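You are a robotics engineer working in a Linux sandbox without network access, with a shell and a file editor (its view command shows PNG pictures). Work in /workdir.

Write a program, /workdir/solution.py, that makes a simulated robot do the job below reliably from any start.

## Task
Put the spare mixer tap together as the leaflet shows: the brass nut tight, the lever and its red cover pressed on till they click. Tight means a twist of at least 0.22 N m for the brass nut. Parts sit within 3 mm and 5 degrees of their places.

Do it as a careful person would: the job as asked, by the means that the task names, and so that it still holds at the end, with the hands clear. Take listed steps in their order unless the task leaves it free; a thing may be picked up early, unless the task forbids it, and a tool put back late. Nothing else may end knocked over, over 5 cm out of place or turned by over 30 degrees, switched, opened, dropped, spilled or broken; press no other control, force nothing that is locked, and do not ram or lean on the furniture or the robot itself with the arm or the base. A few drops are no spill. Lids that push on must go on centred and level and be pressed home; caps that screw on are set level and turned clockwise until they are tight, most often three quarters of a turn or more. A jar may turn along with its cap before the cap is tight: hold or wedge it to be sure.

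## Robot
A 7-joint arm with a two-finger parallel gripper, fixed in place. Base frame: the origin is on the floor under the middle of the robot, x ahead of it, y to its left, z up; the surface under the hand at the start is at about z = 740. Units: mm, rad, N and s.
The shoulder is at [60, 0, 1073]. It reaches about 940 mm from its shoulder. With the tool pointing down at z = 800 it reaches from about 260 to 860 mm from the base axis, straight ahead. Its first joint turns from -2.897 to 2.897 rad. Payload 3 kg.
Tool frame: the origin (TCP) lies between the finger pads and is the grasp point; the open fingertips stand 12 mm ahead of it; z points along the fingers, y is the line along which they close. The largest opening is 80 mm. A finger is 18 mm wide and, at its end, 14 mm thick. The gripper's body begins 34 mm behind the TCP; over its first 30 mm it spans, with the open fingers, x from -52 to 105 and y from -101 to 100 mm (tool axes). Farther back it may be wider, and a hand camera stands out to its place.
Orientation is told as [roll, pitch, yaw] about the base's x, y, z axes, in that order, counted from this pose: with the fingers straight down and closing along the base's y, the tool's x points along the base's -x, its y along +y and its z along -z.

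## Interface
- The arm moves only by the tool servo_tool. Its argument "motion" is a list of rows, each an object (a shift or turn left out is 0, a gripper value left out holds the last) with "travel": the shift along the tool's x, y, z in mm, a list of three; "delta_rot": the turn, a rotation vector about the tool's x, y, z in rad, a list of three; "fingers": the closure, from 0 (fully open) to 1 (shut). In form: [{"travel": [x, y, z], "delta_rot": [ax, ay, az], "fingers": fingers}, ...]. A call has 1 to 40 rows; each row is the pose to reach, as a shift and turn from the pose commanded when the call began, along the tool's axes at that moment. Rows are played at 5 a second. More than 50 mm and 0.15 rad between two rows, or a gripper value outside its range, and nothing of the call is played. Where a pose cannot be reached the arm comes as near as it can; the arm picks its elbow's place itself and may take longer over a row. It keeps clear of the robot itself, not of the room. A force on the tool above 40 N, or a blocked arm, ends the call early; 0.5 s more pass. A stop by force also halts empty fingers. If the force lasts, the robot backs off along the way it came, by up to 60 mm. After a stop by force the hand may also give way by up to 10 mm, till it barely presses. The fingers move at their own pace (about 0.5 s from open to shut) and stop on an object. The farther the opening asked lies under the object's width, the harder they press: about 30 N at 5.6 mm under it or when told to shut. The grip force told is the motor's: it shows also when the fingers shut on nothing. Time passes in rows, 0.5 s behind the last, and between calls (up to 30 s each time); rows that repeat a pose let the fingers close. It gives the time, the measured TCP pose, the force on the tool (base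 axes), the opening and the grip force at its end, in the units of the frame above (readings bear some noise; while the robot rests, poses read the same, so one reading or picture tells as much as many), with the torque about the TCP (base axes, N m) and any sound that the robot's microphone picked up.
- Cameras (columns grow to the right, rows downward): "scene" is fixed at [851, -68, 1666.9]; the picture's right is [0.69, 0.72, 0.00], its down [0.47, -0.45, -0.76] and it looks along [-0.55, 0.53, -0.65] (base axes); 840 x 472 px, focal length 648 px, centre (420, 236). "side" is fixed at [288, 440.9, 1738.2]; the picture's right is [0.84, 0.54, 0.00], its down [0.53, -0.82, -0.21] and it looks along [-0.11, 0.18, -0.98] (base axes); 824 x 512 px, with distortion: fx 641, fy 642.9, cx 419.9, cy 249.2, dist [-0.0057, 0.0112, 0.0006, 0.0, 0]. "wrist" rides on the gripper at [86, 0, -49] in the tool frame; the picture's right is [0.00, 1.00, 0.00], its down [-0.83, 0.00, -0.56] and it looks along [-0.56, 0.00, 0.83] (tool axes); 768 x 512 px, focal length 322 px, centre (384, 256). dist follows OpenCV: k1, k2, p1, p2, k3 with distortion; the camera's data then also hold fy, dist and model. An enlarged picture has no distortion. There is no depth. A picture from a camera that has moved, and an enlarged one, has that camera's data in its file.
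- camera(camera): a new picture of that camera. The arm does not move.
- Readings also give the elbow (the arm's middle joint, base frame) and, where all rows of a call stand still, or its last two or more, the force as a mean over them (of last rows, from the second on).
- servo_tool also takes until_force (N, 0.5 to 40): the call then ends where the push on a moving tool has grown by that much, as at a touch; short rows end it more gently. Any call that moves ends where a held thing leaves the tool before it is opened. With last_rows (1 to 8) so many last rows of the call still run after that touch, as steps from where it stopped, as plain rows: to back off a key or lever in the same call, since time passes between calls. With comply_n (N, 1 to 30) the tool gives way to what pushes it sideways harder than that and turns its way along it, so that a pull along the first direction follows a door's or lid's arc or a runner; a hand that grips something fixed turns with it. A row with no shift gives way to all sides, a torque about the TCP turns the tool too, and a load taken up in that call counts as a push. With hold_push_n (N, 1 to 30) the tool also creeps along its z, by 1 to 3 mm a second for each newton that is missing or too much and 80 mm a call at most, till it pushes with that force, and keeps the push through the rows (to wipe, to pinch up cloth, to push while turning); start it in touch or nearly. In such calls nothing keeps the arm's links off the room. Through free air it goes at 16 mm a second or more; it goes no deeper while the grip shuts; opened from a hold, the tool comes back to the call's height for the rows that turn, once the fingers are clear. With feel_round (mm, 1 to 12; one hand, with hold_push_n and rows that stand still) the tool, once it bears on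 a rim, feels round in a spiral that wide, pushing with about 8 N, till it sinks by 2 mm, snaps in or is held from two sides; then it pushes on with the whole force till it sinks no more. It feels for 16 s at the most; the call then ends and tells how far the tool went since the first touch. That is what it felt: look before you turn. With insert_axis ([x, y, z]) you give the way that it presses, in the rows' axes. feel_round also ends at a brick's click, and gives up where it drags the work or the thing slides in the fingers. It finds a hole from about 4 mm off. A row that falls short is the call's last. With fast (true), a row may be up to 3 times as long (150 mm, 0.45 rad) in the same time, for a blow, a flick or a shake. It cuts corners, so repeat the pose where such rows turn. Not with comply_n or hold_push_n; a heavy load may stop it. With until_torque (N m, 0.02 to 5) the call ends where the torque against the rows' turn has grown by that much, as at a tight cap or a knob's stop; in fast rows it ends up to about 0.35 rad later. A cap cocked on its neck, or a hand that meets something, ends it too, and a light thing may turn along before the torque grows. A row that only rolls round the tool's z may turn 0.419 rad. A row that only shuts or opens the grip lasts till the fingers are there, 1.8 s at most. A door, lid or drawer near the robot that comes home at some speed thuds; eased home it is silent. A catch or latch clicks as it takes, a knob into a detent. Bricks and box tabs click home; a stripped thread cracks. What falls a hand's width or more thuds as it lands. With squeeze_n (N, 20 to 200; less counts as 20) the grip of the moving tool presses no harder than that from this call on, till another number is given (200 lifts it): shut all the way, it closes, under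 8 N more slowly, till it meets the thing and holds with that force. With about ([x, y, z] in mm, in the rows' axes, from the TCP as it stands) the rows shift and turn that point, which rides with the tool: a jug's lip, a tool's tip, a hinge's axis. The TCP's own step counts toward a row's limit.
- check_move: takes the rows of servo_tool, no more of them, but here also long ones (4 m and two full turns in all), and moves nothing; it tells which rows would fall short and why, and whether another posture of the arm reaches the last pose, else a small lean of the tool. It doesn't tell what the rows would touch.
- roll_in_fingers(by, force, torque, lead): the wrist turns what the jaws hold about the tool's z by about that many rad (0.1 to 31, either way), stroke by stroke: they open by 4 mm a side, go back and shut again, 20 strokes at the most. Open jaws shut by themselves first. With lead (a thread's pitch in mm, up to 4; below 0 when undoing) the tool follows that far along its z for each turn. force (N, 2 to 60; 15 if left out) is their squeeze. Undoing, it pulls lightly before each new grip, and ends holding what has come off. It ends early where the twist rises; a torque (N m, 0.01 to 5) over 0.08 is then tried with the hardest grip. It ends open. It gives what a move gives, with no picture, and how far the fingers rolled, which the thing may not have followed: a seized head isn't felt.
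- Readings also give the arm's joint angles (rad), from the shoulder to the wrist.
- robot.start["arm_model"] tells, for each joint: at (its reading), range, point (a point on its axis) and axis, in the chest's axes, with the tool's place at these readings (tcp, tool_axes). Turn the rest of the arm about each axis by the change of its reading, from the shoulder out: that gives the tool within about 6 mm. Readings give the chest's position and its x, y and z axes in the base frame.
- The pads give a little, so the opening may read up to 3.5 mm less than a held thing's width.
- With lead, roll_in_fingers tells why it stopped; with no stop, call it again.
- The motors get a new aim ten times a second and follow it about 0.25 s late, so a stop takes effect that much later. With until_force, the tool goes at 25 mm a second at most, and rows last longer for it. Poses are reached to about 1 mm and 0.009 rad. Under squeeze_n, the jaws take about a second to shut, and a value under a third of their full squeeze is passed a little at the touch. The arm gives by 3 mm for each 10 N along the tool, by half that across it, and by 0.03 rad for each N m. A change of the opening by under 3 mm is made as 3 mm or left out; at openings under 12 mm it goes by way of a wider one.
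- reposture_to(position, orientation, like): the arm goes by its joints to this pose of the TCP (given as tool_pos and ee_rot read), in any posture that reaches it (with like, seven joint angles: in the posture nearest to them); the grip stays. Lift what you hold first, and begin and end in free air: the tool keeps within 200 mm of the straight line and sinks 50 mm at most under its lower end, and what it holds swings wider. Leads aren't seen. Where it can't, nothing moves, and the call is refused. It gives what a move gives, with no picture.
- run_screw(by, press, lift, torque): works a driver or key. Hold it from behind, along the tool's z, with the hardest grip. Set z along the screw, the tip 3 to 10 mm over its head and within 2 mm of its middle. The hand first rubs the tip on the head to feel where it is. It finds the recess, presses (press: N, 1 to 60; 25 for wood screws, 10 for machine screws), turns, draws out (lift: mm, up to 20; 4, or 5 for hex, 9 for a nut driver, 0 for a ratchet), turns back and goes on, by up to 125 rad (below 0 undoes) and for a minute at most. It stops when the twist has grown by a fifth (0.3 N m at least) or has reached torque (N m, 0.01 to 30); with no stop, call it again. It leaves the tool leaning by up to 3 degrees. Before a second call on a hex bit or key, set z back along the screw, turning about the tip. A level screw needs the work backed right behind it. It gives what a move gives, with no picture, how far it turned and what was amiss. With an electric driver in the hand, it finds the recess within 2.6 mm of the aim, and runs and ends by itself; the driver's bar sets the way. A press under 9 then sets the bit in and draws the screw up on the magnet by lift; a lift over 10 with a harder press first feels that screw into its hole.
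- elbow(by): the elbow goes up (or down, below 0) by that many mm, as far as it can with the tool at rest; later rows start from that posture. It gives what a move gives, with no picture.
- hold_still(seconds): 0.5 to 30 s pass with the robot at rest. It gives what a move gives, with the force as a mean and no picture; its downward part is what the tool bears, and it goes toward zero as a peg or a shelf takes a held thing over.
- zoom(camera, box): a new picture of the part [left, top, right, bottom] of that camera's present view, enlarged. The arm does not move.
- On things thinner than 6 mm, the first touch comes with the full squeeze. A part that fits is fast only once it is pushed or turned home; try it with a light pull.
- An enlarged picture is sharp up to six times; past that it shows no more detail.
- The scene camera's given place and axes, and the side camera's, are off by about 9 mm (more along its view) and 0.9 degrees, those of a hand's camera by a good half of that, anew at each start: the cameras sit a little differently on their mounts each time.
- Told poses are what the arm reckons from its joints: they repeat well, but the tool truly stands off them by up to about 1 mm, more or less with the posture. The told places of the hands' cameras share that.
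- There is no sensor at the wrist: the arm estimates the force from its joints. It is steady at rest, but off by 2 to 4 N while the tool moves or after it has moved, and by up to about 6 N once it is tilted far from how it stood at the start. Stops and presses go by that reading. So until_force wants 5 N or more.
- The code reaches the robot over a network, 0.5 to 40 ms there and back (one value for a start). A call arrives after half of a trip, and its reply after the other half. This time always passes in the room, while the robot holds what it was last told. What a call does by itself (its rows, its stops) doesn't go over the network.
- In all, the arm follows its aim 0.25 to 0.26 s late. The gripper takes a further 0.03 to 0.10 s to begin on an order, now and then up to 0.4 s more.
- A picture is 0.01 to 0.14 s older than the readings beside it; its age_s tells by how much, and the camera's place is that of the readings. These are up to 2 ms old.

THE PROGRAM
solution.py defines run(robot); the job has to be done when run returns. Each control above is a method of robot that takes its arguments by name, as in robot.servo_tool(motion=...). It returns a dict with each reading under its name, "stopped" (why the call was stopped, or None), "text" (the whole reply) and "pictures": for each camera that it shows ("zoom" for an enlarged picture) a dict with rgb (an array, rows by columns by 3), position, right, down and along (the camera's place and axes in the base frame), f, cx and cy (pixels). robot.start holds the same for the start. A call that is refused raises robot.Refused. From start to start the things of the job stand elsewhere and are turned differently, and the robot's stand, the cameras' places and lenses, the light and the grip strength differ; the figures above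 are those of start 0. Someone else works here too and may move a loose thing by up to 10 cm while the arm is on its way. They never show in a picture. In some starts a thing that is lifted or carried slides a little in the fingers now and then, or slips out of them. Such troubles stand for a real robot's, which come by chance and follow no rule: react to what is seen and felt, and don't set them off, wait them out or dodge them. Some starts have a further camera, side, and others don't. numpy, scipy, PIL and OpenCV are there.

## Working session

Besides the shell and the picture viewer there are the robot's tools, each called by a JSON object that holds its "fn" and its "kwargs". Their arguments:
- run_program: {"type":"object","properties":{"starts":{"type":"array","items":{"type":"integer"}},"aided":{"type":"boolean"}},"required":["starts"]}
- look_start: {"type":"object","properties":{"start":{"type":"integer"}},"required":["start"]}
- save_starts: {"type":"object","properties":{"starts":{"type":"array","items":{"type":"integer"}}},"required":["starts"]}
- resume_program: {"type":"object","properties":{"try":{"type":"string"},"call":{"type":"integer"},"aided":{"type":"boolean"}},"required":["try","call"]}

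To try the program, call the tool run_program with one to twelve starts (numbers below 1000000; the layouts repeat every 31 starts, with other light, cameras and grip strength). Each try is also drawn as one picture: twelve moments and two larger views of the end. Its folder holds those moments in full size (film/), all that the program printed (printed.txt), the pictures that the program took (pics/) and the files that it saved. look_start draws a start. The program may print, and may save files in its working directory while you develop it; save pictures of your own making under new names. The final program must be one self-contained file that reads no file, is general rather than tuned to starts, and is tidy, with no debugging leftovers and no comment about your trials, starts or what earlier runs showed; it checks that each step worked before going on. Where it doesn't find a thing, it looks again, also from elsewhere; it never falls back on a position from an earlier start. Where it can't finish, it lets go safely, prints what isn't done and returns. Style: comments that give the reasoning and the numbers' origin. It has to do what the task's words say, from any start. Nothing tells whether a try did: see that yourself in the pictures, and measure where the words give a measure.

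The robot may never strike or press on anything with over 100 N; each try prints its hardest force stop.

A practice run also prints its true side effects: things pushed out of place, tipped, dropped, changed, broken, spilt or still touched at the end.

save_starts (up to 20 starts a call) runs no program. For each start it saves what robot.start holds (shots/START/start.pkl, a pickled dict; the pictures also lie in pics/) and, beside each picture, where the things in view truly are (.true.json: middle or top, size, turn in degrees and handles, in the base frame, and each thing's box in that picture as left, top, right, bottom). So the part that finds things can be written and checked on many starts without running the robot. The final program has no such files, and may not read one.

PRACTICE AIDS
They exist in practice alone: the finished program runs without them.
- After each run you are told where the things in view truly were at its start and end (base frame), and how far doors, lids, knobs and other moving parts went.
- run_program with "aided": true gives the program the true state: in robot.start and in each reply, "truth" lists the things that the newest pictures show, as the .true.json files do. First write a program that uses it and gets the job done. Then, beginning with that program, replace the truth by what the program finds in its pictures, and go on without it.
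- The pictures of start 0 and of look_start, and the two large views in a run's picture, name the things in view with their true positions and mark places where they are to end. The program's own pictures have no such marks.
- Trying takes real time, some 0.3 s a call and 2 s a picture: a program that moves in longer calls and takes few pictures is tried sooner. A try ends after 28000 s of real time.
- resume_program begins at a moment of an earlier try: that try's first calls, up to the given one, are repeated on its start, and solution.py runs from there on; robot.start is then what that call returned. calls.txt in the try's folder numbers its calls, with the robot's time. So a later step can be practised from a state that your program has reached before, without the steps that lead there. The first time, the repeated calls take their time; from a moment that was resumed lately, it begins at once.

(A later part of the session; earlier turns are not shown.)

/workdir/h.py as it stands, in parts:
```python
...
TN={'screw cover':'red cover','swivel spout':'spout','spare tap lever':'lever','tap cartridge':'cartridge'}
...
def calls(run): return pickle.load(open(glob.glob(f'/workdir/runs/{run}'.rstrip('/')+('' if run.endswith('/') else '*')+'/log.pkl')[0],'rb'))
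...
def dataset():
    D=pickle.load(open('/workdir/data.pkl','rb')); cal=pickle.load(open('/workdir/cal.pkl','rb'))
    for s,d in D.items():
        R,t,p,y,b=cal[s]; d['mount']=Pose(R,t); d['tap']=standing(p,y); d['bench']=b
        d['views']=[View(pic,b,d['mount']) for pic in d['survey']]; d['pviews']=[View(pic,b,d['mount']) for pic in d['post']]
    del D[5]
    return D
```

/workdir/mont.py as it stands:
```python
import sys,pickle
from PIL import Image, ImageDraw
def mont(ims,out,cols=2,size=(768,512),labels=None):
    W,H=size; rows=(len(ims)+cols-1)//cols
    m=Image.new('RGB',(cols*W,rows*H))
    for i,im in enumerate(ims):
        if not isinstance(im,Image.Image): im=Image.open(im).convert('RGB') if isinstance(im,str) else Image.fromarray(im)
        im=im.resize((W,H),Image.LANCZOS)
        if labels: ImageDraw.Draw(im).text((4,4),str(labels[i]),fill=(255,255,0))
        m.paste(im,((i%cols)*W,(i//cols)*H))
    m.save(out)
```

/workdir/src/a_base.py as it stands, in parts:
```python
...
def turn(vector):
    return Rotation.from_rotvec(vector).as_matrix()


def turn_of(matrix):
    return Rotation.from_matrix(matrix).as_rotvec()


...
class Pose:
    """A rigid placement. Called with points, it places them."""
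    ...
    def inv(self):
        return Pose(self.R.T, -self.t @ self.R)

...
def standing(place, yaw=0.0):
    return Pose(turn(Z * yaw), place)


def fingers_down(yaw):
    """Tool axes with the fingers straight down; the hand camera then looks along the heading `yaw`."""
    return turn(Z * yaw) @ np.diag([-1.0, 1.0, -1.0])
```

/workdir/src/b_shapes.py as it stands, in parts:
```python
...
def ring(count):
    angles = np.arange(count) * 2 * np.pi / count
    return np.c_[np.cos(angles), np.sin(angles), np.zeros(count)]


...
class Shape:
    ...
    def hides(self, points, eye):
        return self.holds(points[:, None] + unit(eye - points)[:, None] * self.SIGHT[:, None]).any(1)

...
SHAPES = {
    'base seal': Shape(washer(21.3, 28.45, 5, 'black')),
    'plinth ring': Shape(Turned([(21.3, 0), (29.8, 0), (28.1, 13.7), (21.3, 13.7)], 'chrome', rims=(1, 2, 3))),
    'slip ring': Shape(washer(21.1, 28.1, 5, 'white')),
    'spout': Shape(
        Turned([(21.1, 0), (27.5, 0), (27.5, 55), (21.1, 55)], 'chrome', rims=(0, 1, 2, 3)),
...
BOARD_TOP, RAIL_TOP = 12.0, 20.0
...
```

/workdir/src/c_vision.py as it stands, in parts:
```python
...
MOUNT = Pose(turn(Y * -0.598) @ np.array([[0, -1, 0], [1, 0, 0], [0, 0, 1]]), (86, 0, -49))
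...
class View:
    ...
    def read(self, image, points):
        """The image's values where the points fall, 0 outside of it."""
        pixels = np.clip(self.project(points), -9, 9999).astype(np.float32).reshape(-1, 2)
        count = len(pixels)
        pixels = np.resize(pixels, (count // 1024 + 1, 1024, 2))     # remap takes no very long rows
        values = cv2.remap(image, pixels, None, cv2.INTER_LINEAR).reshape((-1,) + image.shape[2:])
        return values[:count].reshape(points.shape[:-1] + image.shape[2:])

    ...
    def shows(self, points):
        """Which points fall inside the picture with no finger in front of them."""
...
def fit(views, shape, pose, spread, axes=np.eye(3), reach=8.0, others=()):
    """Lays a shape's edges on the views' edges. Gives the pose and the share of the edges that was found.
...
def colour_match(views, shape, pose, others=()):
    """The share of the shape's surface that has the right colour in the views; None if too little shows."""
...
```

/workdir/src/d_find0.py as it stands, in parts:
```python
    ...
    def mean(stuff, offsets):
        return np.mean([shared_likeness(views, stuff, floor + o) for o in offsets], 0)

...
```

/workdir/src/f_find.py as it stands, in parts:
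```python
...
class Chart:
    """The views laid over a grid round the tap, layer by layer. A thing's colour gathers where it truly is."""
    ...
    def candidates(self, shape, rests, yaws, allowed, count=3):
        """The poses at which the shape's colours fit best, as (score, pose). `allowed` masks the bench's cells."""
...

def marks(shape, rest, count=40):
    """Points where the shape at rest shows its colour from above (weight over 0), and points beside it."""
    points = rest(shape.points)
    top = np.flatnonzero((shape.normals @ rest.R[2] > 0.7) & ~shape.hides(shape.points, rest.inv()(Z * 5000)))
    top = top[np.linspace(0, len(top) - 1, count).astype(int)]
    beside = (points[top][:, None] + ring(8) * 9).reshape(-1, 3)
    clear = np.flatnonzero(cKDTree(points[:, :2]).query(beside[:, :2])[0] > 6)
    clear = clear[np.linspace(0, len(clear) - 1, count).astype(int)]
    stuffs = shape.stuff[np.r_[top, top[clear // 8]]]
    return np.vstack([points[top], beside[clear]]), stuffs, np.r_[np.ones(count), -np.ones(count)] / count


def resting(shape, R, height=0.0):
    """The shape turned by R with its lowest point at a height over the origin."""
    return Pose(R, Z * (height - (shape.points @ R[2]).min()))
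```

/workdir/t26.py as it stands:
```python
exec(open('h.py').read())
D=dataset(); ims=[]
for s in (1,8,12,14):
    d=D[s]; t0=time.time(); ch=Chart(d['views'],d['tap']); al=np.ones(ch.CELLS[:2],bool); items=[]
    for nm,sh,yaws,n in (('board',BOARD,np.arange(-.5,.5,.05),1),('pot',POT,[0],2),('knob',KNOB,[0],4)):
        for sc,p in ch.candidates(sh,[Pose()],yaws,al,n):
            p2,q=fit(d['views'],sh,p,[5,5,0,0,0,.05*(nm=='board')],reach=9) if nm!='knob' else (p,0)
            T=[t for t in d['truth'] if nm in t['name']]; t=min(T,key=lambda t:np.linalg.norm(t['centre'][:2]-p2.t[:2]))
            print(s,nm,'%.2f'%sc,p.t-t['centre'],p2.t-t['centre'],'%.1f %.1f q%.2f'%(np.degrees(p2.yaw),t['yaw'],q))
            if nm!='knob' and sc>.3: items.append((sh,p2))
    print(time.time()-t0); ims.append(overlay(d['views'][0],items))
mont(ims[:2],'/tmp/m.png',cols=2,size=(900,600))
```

View /tmp/m.png

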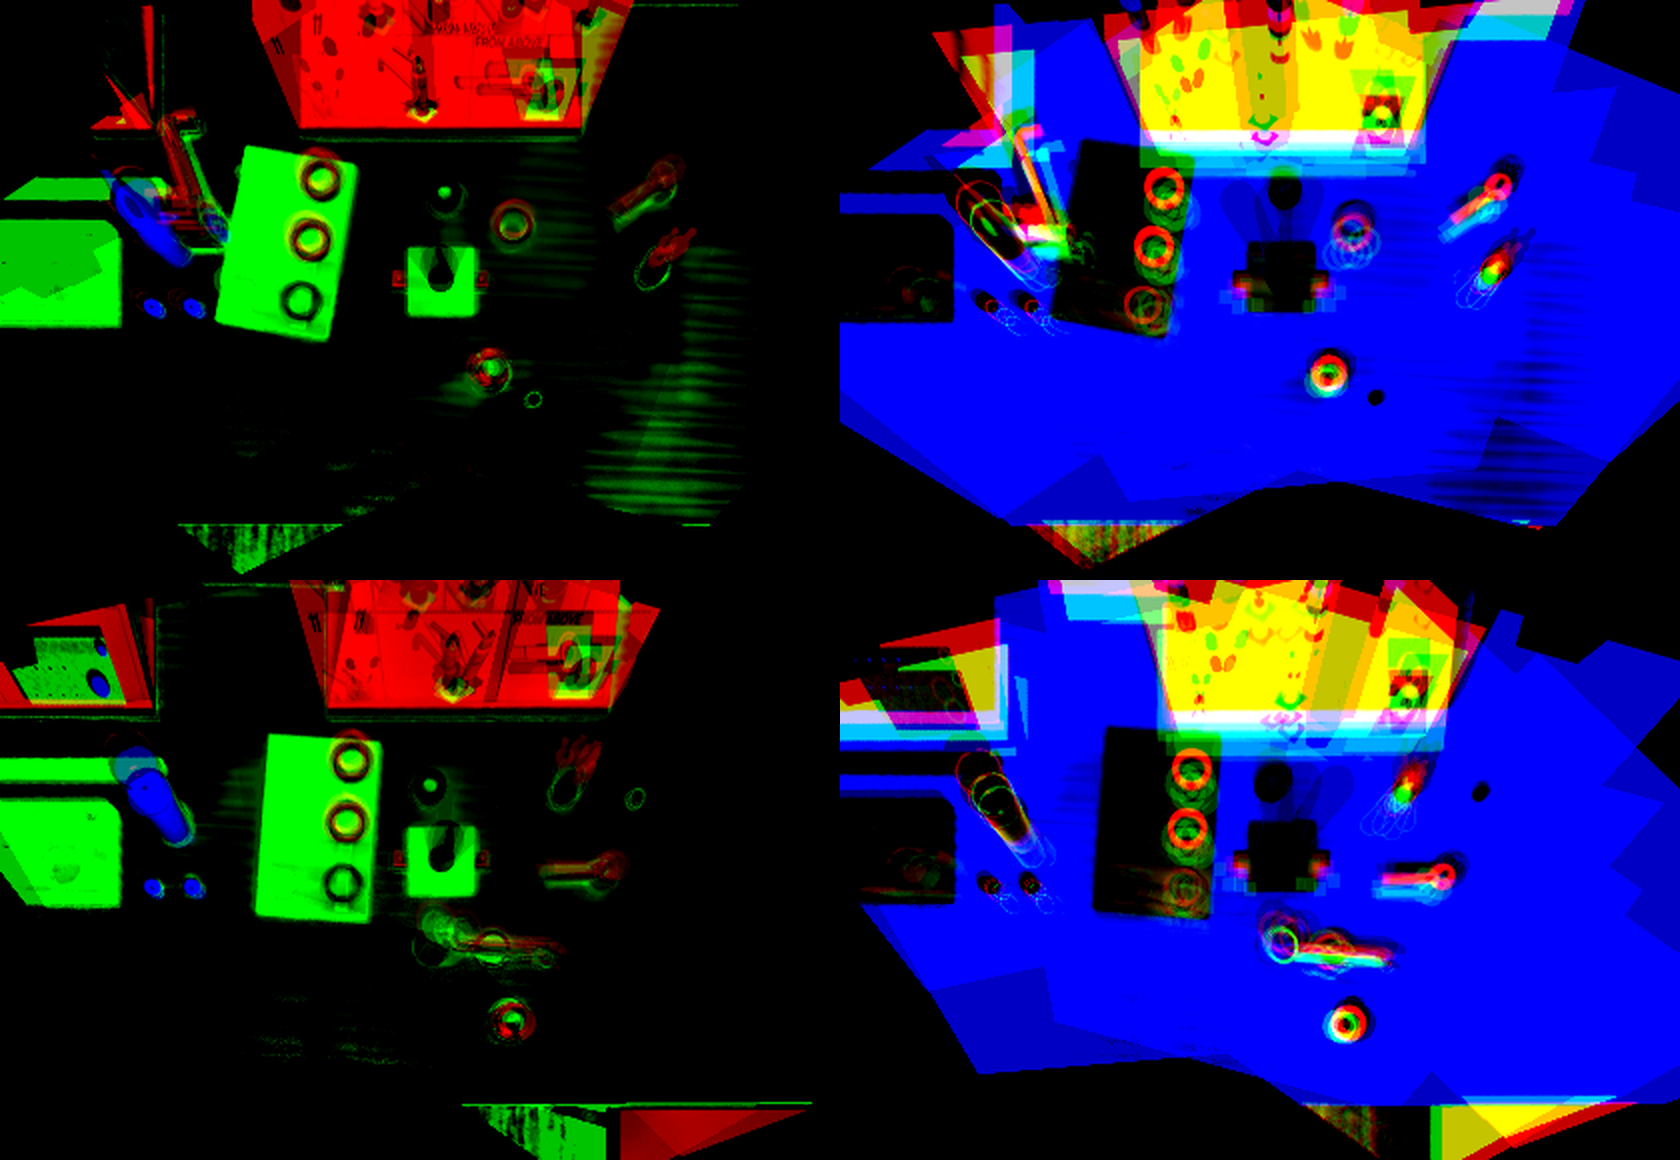

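```bash
cd /workdir && python - <<'E'
s=open('/workdir/src/f_find.py').read()
a=s.index("def marks("); b=s.index("def resting")
s=s[:a]+'''def some(items, count):
    return items[np.linspace(0, len(items) - 1, count).astype(int)]


def marks(shape, rest, count=48):
    """Points where the shape at rest shows its colour (weight over 0), and points just beside it."""
    points, rise = rest(shape.points), shape.normals @ rest.R[2]
    on_top = (rise > 0.7) & ~shape.hides(shape.points, rest.inv()(Z * 5000))
    own = np.flatnonzero(np.where(shape.stuff == 'chrome', on_top, rise > -0.5))    # chrome sides mirror the bench
    beside = (points[own][:, None] + ring(8) * 11).reshape(-1, 3)
    clear = some(np.flatnonzero(cKDTree(points[:, :2]).query(beside[:, :2])[0] > 6), count)
    stuffs = shape.stuff[np.r_[some(own, count), own[clear // 8]]]
    return np.vstack([points[some(own, count)], beside[clear]]), stuffs, np.repeat([1 / count, -1 / count], count)


'''+s[b:]
open('/workdir/src/f_find.py','w').write(s)
E
python t26.py
```

```text
1 board 0.70 [  0.71  -2.12 -26.11] [  0.71  -0.61 -26.11] 5.0 5.0 q0.57
1 pot 0.43 [-13.96  17.41 -47.11] [-13.57  18.54 -47.11] -0.1 0.0 q0.31
1 pot 0.34 [-25.92  41.43 -47.11] [-25.86  37.45 -47.11] -0.1 0.0 q0.31
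1 knob 0.78 [  2.6    0.81 -12.11] [  2.6    0.81 -12.11] -0.1 0.0 q0.00
1 knob 0.71 [  0.58  -2.26 -12.11] [  0.58  -2.26 -12.11] -0.1 0.0 q0.00
1 knob 0.51 [-77.93 300.94 -12.11] [-77.93 300.94 -12.11] -0.1 0.0 q0.00
1 knob 0.43 [ 26.76 102.78 -12.11] [ 26.76 102.78 -12.11] -0.1 0.0 q0.00
2.5225114822387695
8 board 0.66 [ -2.99  -0.66 -25.68] [ -1.03   0.23 -25.68] 6.9 7.0 q0.64
8 pot 0.39 [-19.01  24.82 -46.68] [-16.71  25.15 -46.68] 0.2 0.0 q0.36
8 pot 0.33 [-28.08  48.79 -46.68] [-28.4   42.22 -46.68] 0.2 0.0 q0.29
8 knob 0.79 [  1.09  -0.83 -11.68] [  1.09  -0.83 -11.68] 0.2 0.0 q0.00
8 knob 0.77 [  1.09  -0.65 -11.68] [  1.09  -0.65 -11.68] 0.2 0.0 q0.00
8 knob 0.51 [-77.82 301.93 -11.68] [-77.82 301.93 -11.68] 0.2 0.0 q0.00
8 knob 0.40 [ -2.44 173.16 -11.68] [ -2.44 173.16 -11.68] 0.2 0.0 q0.00
2.491851806640625
12 board 0.71 [ -0.58  -0.9  -25.43] [ -0.61   1.07 -25.43] -8.2 -8.0 q0.70
12 pot 0.41 [-20.47  28.25 -46.43] [-16.36  22.14 -46.43] 0.1 0.0 q0.37
12 pot 0.35 [-11.45   4.26 -46.43] [ -0.69   1.49 -46.43] 0.1 0.0 q0.59
12 knob 0.83 [ -0.63  -0.38 -11.43] [ -0.63  -0.38 -11.43] 0.1 0.0 q0.00
12 knob 0.82 [ -0.6    1.66 -11.43] [ -0.6    1.66 -11.43] 0.1 -14.0 q0.00
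12 knob 0.52 [-75.9  302.55 -11.43] [-75.9  302.55 -11.43] 0.1 0.0 q0.00
12 knob 0.40 [ 14.28 104.63 -11.43] [ 14.28 104.63 -11.43] 0.1 0.0 q0.00
2.4412314891815186
14 board 0.68 [  0.57   0.15 -26.36] [ -0.51  -0.07 -26.36] -93.0 -93.0 q0.62
14 pot 0.41 [ 19.82  17.77 -47.36] [ 18.8   18.38 -47.36] -90.0 -90.0 q0.33
14 pot 0.32 [ -4.18   8.78 -47.36] [  2.74   1.48 -47.36] -90.0 -90.0 q0.63
14 knob 0.82 [  0.21   1.09 -12.36] [  0.21   1.09 -12.36] -90.0 -90.0 q0.00
14 knob 0.81 [  0.18   1.09 -12.36] [  0.18   1.09 -12.36] -90.0 -90.0 q0.00
14 knob 0.48 [300.25  75.94 -12.36] [300.25  75.94 -12.36] -90.0 -90.0 q0.00
14 knob 0.38 [ 84.19  22.05 -12.36] [ 84.19  22.05 -12.36] -90.0 -90.0 q0.00
2.563326597213745
```

```bash
cd /workdir && python - <<'E'
s=open('/workdir/src/f_find.py').read()
s=s.replace('''    return np.vstack([points[some(own, count)], beside[clear]]), stuffs, np.repeat([1 / count, -1 / count], count)
''','''    # In a slanted view a tall thing's sides cover some of the points beside it, so these count for less.
    against = 1.0 if 'chrome' in stuffs else min(1.0, 25 / np.ptp(points[:, 2]))
    return np.vstack([points[some(own, count)], beside[clear]]), stuffs, np.repeat([1, -against], count) / count
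''')
s+='''

def rests_of(name, upset):
    """The ways a part may rest: as it was set out or, if `upset`, as it may lie after a fall."""
    shape = SHAPES[name]
    if name == 'spout':
        # It cannot stand on its hub alone: it tips 0.26 rad on to its nozzle, more or less where one end
        # is on the board. On its side the nozzle lies 0.1 rad lower than the hub.
        ways = [(turn(Y * -pitch), height) for pitch, height in ((0, 12), (0.26, 0), (0.19, 0), (0.26, 12), (0.35, 12))]
        ways += [(turn(Y * -0.1) @ turn(X * roll), 0) for roll in (np.pi / 2, -np.pi / 2)]
        return [Pose(R, Z * (height - (shape.points[shape.points[:, 0] > -30] @ R[2]).min())) for R, height in ways]
    if name in ('base seal', 'slip ring'):
        return [Pose(t=Z * height) for height in (0, BOARD_TOP, RAIL_TOP)]
    rolls = (np.pi, np.pi / 2, -np.pi / 2)[:3 if name == 'lever' else 2] if upset else (0,)
    return [resting(shape, turn(X * roll), height) for roll in rolls for height in (0, BOARD_TOP)]
'''
open('/workdir/src/f_find.py','w').write(s)
E
python t26.py | grep -v knob
cat > t27.py <<'E'
exec(open('h.py').read())
D=dataset()
for s,d in D.items():
    if len(sys.argv)>1 and str(s) not in sys.argv[1:]: continue
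    t0=time.time(); ch=Chart(d['views'],d['tap']); al=np.ones(ch.CELLS[:2],bool); al[:,(215+450)//3:]=0; al[:70]=0;al[70:130]=1
    print('==',s)
    for nm,sh in SHAPES.items():
        turnable=nm in('spout','lever'); yaws=np.arange(72)*np.pi/36 if turnable else [0]; o=[]
        T=[t for t in d['truth'] if TN.get(t['name'],t['name'])==nm]
        for sc,p in ch.candidates(sh,rests_of(nm,False),yaws,al,4):
            vs=sorted([v for v in d['views'] if v.shows(p(sh.points[::20])).mean()>.5],key=lambda v:np.linalg.norm(v.camera.t-p.t))[:4]
            if not vs: continue
            p2,q=fit(vs,sh,p,[5,5,4,.15,.1,.08] if nm=='spout' else [3,3,1,0,0,.06*turnable],axes=standing(p.t,p.yaw).R,reach=9 if nm=='spout' else 6)
            cm=colour_match(vs,sh,p2) or 0
            e=min(np.linalg.norm(p2(sh.middle)-t['centre']) for t in T)
            o.append('%s%.2f q%.2f c%.2f e%.0f'%('*' if e<12 else ' ',sc,q,cm,e))
        print('  %-11s'%nm,' | '.join(o))
    print('  %.1fs'%(time.time()-t0))
E
python t27.py 0 1 6 13
```

```text
1 board 0.75 [  1.64  -1.05 -26.11] [  0.73  -0.58 -26.11] 4.9 5.0 q0.57
1 pot 0.53 [-25.94  29.43 -47.11] [-25.84  37.16 -47.11] -0.1 0.0 q0.31
1 pot 0.48 [ -4.97  11.4  -47.11] [  0.32   3.62 -47.11] -0.1 0.0 q0.52
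2.4206082820892334
8 board 0.72 [ -2.99  -0.66 -25.68] [ -1.03   0.23 -25.68] 6.9 7.0 q0.64
8 pot 0.52 [-19.01  24.82 -46.68] [-16.71  25.15 -46.68] 0.2 0.0 q0.36
8 pot 0.48 [ -6.94   0.85 -46.68] [ -1.36   2.43 -46.68] 0.2 0.0 q0.61
2.4706926345825195
12 board 0.78 [ -0.58  -0.9  -25.43] [ -0.61   1.07 -25.43] -8.2 -8.0 q0.70
12 pot 0.56 [-26.48  37.25 -46.43] [-28.26  39.21 -46.43] 0.1 0.0 q0.35
12 pot 0.54 [-11.46  16.26 -46.43] [-13.32  18.14 -46.43] 0.1 0.0 q0.39
2.358454704284668
14 board 0.71 [  0.57   0.15 -26.36] [ -0.51  -0.07 -26.36] -93.0 -93.0 q0.62
14 pot 0.58 [ 25.83  26.76 -47.36] [ 32.82  31.05 -47.36] -90.0 -90.0 q0.28
14 pot 0.54 [  7.82   5.77 -47.36] [  3.14   1.52 -47.36] -90.0 -90.0 q0.62
2.459399700164795
== 0
  base seal   *0.67 q0.85 c0.92 e1 |  0.41 q0.43 c0.71 e21 |  0.24 q0.13 c0.30 e506 |  0.24 q0.34 c0.27 e532
  plinth ring  0.98 q0.52 c1.00 e440 |  0.95 q0.32 c0.93 e445 |  0.92 q0.51 c1.00 e406 |  0.88 q0.33 c0.88 e411
  slip ring   *0.80 q0.67 c0.81 e1 | *0.76 q0.77 c0.76 e1 |  0.37 q0.36 c0.49 e29 |  0.36 q0.31 c0.48 e26
  spout       *0.70 q0.68 c0.87 e2 |  0.56 q0.10 c1.00 e571 |  0.54 q0.39 c0.66 e13 |  0.53 q0.16 c0.78 e601
  cartridge   *0.51 q0.79 c0.77 e1 |  0.43 q0.36 c0.68 e13 |  0.35 q0.09 c0.22 e384 |  0.35 q0.08 c0.23 e361
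  brass nut   *0.79 q0.76 c0.88 e1 | *0.71 q0.40 c0.79 e11 |  0.39 q0.38 c0.81 e161 |  0.31 q0.40 c0.62 e140
  dome cover  *0.95 q0.57 c0.99 e1 |  0.67 q0.23 c0.67 e333 |  0.65 q0.29 c0.64 e323 |  0.60 q0.29 c0.76 e17
  lever        0.58 q0.17 c0.87 e618 |  0.58 q0.14 c0.92 e623 |  0.58 q0.13 c0.91 e612 | *0.57 q0.61 c0.90 e1
  red cover   *0.64 q0.73 c0.78 e1 | *0.45 q0.38 c0.63 e12
  16.2s
== 1
  base seal   *0.71 q0.84 c0.92 e1 |  0.45 q0.41 c0.69 e22 |  0.29 q0.32 c0.43 e522 |  0.25 q0.23 c0.35 e269
  plinth ring  0.98 q0.45 c1.00 e290 |  0.95 q0.49 c1.00 e208 |  0.94 q0.36 c0.80 e303 | *0.87 q0.79 c0.99 e1
  slip ring   *0.86 q0.59 c0.83 e1 | *0.80 q0.64 c0.84 e1 |  0.39 q0.31 c0.44 e27 |  0.35 q0.32 c0.50 e25
  spout       *0.91 q0.60 c0.95 e2 |  0.58 q0.38 c0.62 e141 |  0.57 q0.24 c0.57 e15 |  0.56 q0.25 c0.74 e145
  cartridge   *0.53 q0.75 c0.77 e1 |  0.35 q0.08 c0.30 e434 |  0.35 q0.06 c0.29 e392 |  0.35 q0.07 c0.26 e407
  brass nut   *0.63 q0.62 c0.90 e1 |  0.50 q0.35 c0.71 e16 |  0.42 q0.30 c0.78 e94 |  0.27 q0.27 c0.68 e103
  dome cover  *0.96 q0.53 c1.00 e1 |  0.69 q0.23 c0.69 e268 |  0.67 q0.26 c0.64 e261 |  0.64 q0.30 c0.88 e15
  lever       *0.83 q0.62 c0.87 e1 |  0.68 q0.35 c0.74 e14 |  0.56 q0.38 c0.75 e571 |  0.56 q0.34 c0.81 e575
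  red cover   *0.57 q0.67 c0.66 e1 |  0.49 q0.39 c0.55 e17
  16.1s
== 6
  base seal   *0.68 q0.89 c0.93 e1 |  0.42 q0.43 c0.72 e21 |  0.25 q0.12 c0.39 e490 |  0.24 q0.22 c0.58 e444
  plinth ring  0.96 q0.44 c0.91 e350 |  0.96 q0.68 c1.00 e344 |  0.94 q0.69 c1.00 e283 |  0.62 q0.39 c0.87 e112
  slip ring   *0.73 q0.89 c0.66 e2 | *0.71 q0.87 c0.69 e2 |  0.37 q0.41 c0.30 e379 |  0.34 q0.36 c0.43 e25
  spout       *0.77 q0.74 c0.95 e3 | *0.67 q0.74 c0.94 e2 | *0.59 q0.74 c0.95 e3 |  0.58 q0.15 c0.76 e420
  cartridge   *0.50 q0.83 c0.73 e2 |  0.39 q0.47 c0.66 e12 |  0.35 q0.12 c0.21 e288 |  0.34 q0.08 c0.29 e262
  brass nut   *0.61 q0.80 c0.92 e3 |  0.48 q0.42 c0.76 e14 |  0.39 q0.32 c0.76 e97 |  0.38 q0.28 c0.71 e106
  dome cover  *0.93 q0.62 c1.00 e1 |  0.63 q0.23 c0.60 e438 |  0.59 q0.30 c0.40 e383 |  0.53 q0.19 c0.42 e360
  lever       *0.77 q0.73 c0.84 e1 |  0.65 q0.43 c0.72 e14 |  0.56 q0.12 c0.74 e418 |  0.56 q0.17 c0.83 e431
  red cover   *0.62 q0.86 c0.79 e2 |  0.50 q0.54 c0.65 e16
  16.0s
== 13
  base seal   *0.79 q0.84 c0.89 e1 |  0.44 q0.45 c0.64 e23 |  0.24 q0.18 c0.76 e370 |  0.23 q0.18 c0.75 e374
  plinth ring  0.98 q0.56 c1.00 e289 |  0.96 q0.55 c1.00 e300 | *0.94 q0.82 c1.00 e1 |  0.91 q0.45 c0.97 e291
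  slip ring   *0.81 q0.82 c0.75 e2 | *0.80 q0.81 c0.76 e1 |  0.38 q0.77 c0.41 e291 |  0.35 q0.37 c0.49 e27
  spout       *0.74 q0.64 c0.81 e2 |  0.54 q0.20 c0.37 e263 |  0.53 q0.20 c0.40 e37 | *0.53 q0.34 c0.63 e7
  cartridge   *0.50 q0.80 c0.72 e1 |  0.39 q0.51 c0.63 e12 |  0.35 q0.11 c0.37 e482 |  0.35 q0.07 c0.28 e454
  brass nut   *0.63 q0.67 c0.92 e1 |  0.52 q0.47 c0.79 e17 |  0.51 q0.37 c0.81 e109 |  0.27 q0.30 c0.64 e129
  dome cover  *0.92 q0.63 c0.99 e1 |  0.65 q0.25 c0.65 e315 |  0.64 q0.27 c0.64 e361 |  0.52 q0.23 c0.58 e307
  lever       *0.74 q0.72 c0.82 e1 |  0.65 q0.43 c0.69 e20 |  0.50 q0.36 c0.70 e659 |  0.50 q0.29 c0.77 e663
  red cover   *0.65 q0.80 c0.88 e1
  16.4s
```

```bash
cd /workdir && python - <<'E'
exec(open('h.py').read())
for s in (2,11,14):
    C=calls(f'009_start{s}/'); print(s)
    for n,(name,k,r) in enumerate(C):
        if name=='servo_tool': last=r
        if name=='start': last=r
        if name in('zoom','start') and n in (0,2,8,12,14,16,18):
            p=r['pictures']['zoom' if name=='zoom' else 'wrist']
            T=Pose(Rotation.from_euler('xyz',last['ee_rot']).as_matrix()@fingers_down(0),last['tool_pos'])
            cam=Pose(Rotation.from_matrix(np.c_[p['right'],p['down'],p['along']]).as_matrix(),p['position'])
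            m=T.inv()@cam; V=cam@MOUNT.inv(); print('  ',n,m.t,turn_of((MOUNT.inv()@m).R)*1000,'world',V.t-T.t, 'tool_pos' in r, last['joint angles'])
print(C[0][2]['arm_model'])
E
```

```text
2
   0 [ 87.2   0.1 -48.8] [0.01 0.38 0.  ] world [-1.2   0.13 -0.2 ] True [1.005, -0.03, 0.0, 2.196, 0.0, 0.977, 1.005]
   2 [ 85.71   1.22 -48.82] [ 2.06  0.15 -0.57] world [-1.25 -0.2  -0.36] False [1.417, 0.188, 0.499, 1.833, -0.101, 1.141, 0.07]
   8 [ 86.34   1.24 -48.9 ] [ 0.19  0.2  -1.37] world [-1.35 -0.11 -0.12] False [1.189, 0.302, 0.234, 1.651, -0.077, 1.197, 0.049]
   12 [ 86.78   0.87 -48.87] [-0.38  0.11 -0.72] world [-1.18 -0.04 -0.09] False [0.927, 0.168, -0.026, 1.827, 0.007, 1.143, -0.009]
   14 [ 87.22  -0.3  -48.73] [ 0.58  0.75 -0.04] world [-1.27  0.04 -0.32] False [1.395, 0.546, -0.009, 1.707, 0.009, 0.885, 1.599]
   16 [ 86.36   1.14 -48.9 ] [ 0.43 -0.72 -0.38] world [-1.15 -0.19 -0.14] False [1.173, 0.557, 0.248, 1.709, -0.168, 0.895, 0.098]
   18 [ 84.86   0.17 -48.53] [ 1.79  1.45 -0.48] world [-1.08 -0.15 -0.63] False [0.929, 0.614, 0.536, 1.703, -0.38, 0.927, -1.37]
11
   0 [ 86.9  -0.2 -48.9] [ 2.04  0.11 -0.84] world [-1.   -0.15 -0.28] True [1.089, -0.068, 0.024, 2.162, 0.002, 1.047, 1.114]
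   2 [ 86.63   0.6  -48.93] [1.42 2.11 1.51] world [-0.94 -0.37 -0.19] False [1.08, 0.171, 0.103, 1.826, -0.023, 1.148, 0.01]
   8 [ 86.75   0.24 -49.06] [1.52 1.62 0.6 ] world [-0.87 -0.25 -0.07] False [0.796, 0.295, -0.127, 1.655, 0.042, 1.19, -0.028]
   12 [ 86.69  -0.37 -48.73] [ 1.78  0.25 -1.87] world [-0.72 -0.41 -0.42] False [0.567, 0.182, -0.396, 1.824, 0.079, 1.145, -0.051]
   14 [ 86.34  -0.99 -49.  ] [ 1.37 -0.36 -1.85] world [-0.99 -0.28 -0.12] False [1.005, 0.442, -0.316, 1.909, 0.182, 0.822, 1.48]
   16 [ 86.95   0.43 -48.98] [ 2.06  0.82 -0.69] world [-1.14 -0.28 -0.21] False [0.785, 0.419, -0.08, 1.916, 0.037, 0.806, -0.016]
   18 [ 85.55   0.87 -48.8 ] [ 0.31  1.36 -0.03] world [-1.03 -0.35 -0.23] False [0.52, 0.424, 0.202, 1.922, -0.115, 0.801, -1.527]
14
   0 [ 85.3    0.2  -48.93] [-0.82  0.19  1.7 ] world [ 0.74  0.14 -0.  ] True [0.426, -0.707, 0.024, 2.695, 0.017, 1.154, 0.438]
   2 [ 85.48  -0.06 -48.57] [-0.11  0.84  0.61] world [ 0.47  0.24 -0.42] False [0.469, 0.168, 0.019, 1.831, -0.003, 1.143, 0.003]
   8 [ 85.4    0.37 -48.67] [0.37 0.39 0.65] world [ 0.58  0.38 -0.36] False [0.173, 0.295, -0.197, 1.658, 0.061, 1.192, -0.04]
   12 [ 85.51   0.8  -49.03] [ 0.57 -0.69  1.  ] world [ 0.73  0.39 -0.02] False [-0.021, 0.194, -0.503, 1.824, 0.105, 1.152, -0.072]
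   14 [ 86.16   0.84 -48.75] [2.25 0.69 0.72] world [ 0.88  0.21 -0.45] False [0.342, 0.298, -0.389, 2.14, 0.152, 0.735, 1.496]
   16 [ 85.65   0.08 -48.9 ] [-0.37  1.3   0.37] world [ 0.37  0.16 -0.07] False [0.112, 0.279, -0.159, 2.14, 0.073, 0.728, -0.059]
   18 [ 85.8   -0.62 -49.13] [-0.01 -1.03  0.69] world [0.74 0.19 0.13] False [-0.093, 0.274, 0.051, 2.142, -0.024, 0.723, -1.581]
{'at': [0.42638, -0.70738, 0.02409, 2.69549, 0.01763, 1.15419, 0.4379], 'range': [[-2.86234, 2.86234], [-1.72788, 1.72788], [-2.86234, 2.86234], [0.10472, 3.03687], [-2.86234, 2.86234], [-0.57596, 3.12414], [-3.64774, 2.07694]], 'point': [[60.0, 0.0, 0.0], [60.0, 0.0, 0.0], [-127.0, -84.9, 240.2], [-70.7, -57.2, 293.8], [276.9, 107.0, 213.5], [276.9, 107.0, 213.5], [356.5, 144.3, 106.4]], 'axis': [[0.0, 0.0, 1.0], [-0.4135, 0.9105, 0.0], [-0.5916, -0.2687, 0.7601], [-0.43, 0.9027, -0.0156], [0.8279, 0.3874, -0.4055], [-0.4236, 0.9058, 0.0005], [-0.0011, 0.0001, -1.0]], 'slides': [False, False, False, False, False, False, False], 'tcp': [356.4, 144.3, 6.4], 'tool_axes': [[-1.0, 0.0005, 0.0011], [0.0005, 1.0, 0.0001], [-0.0011, 0.0001, -1.0]]}
```

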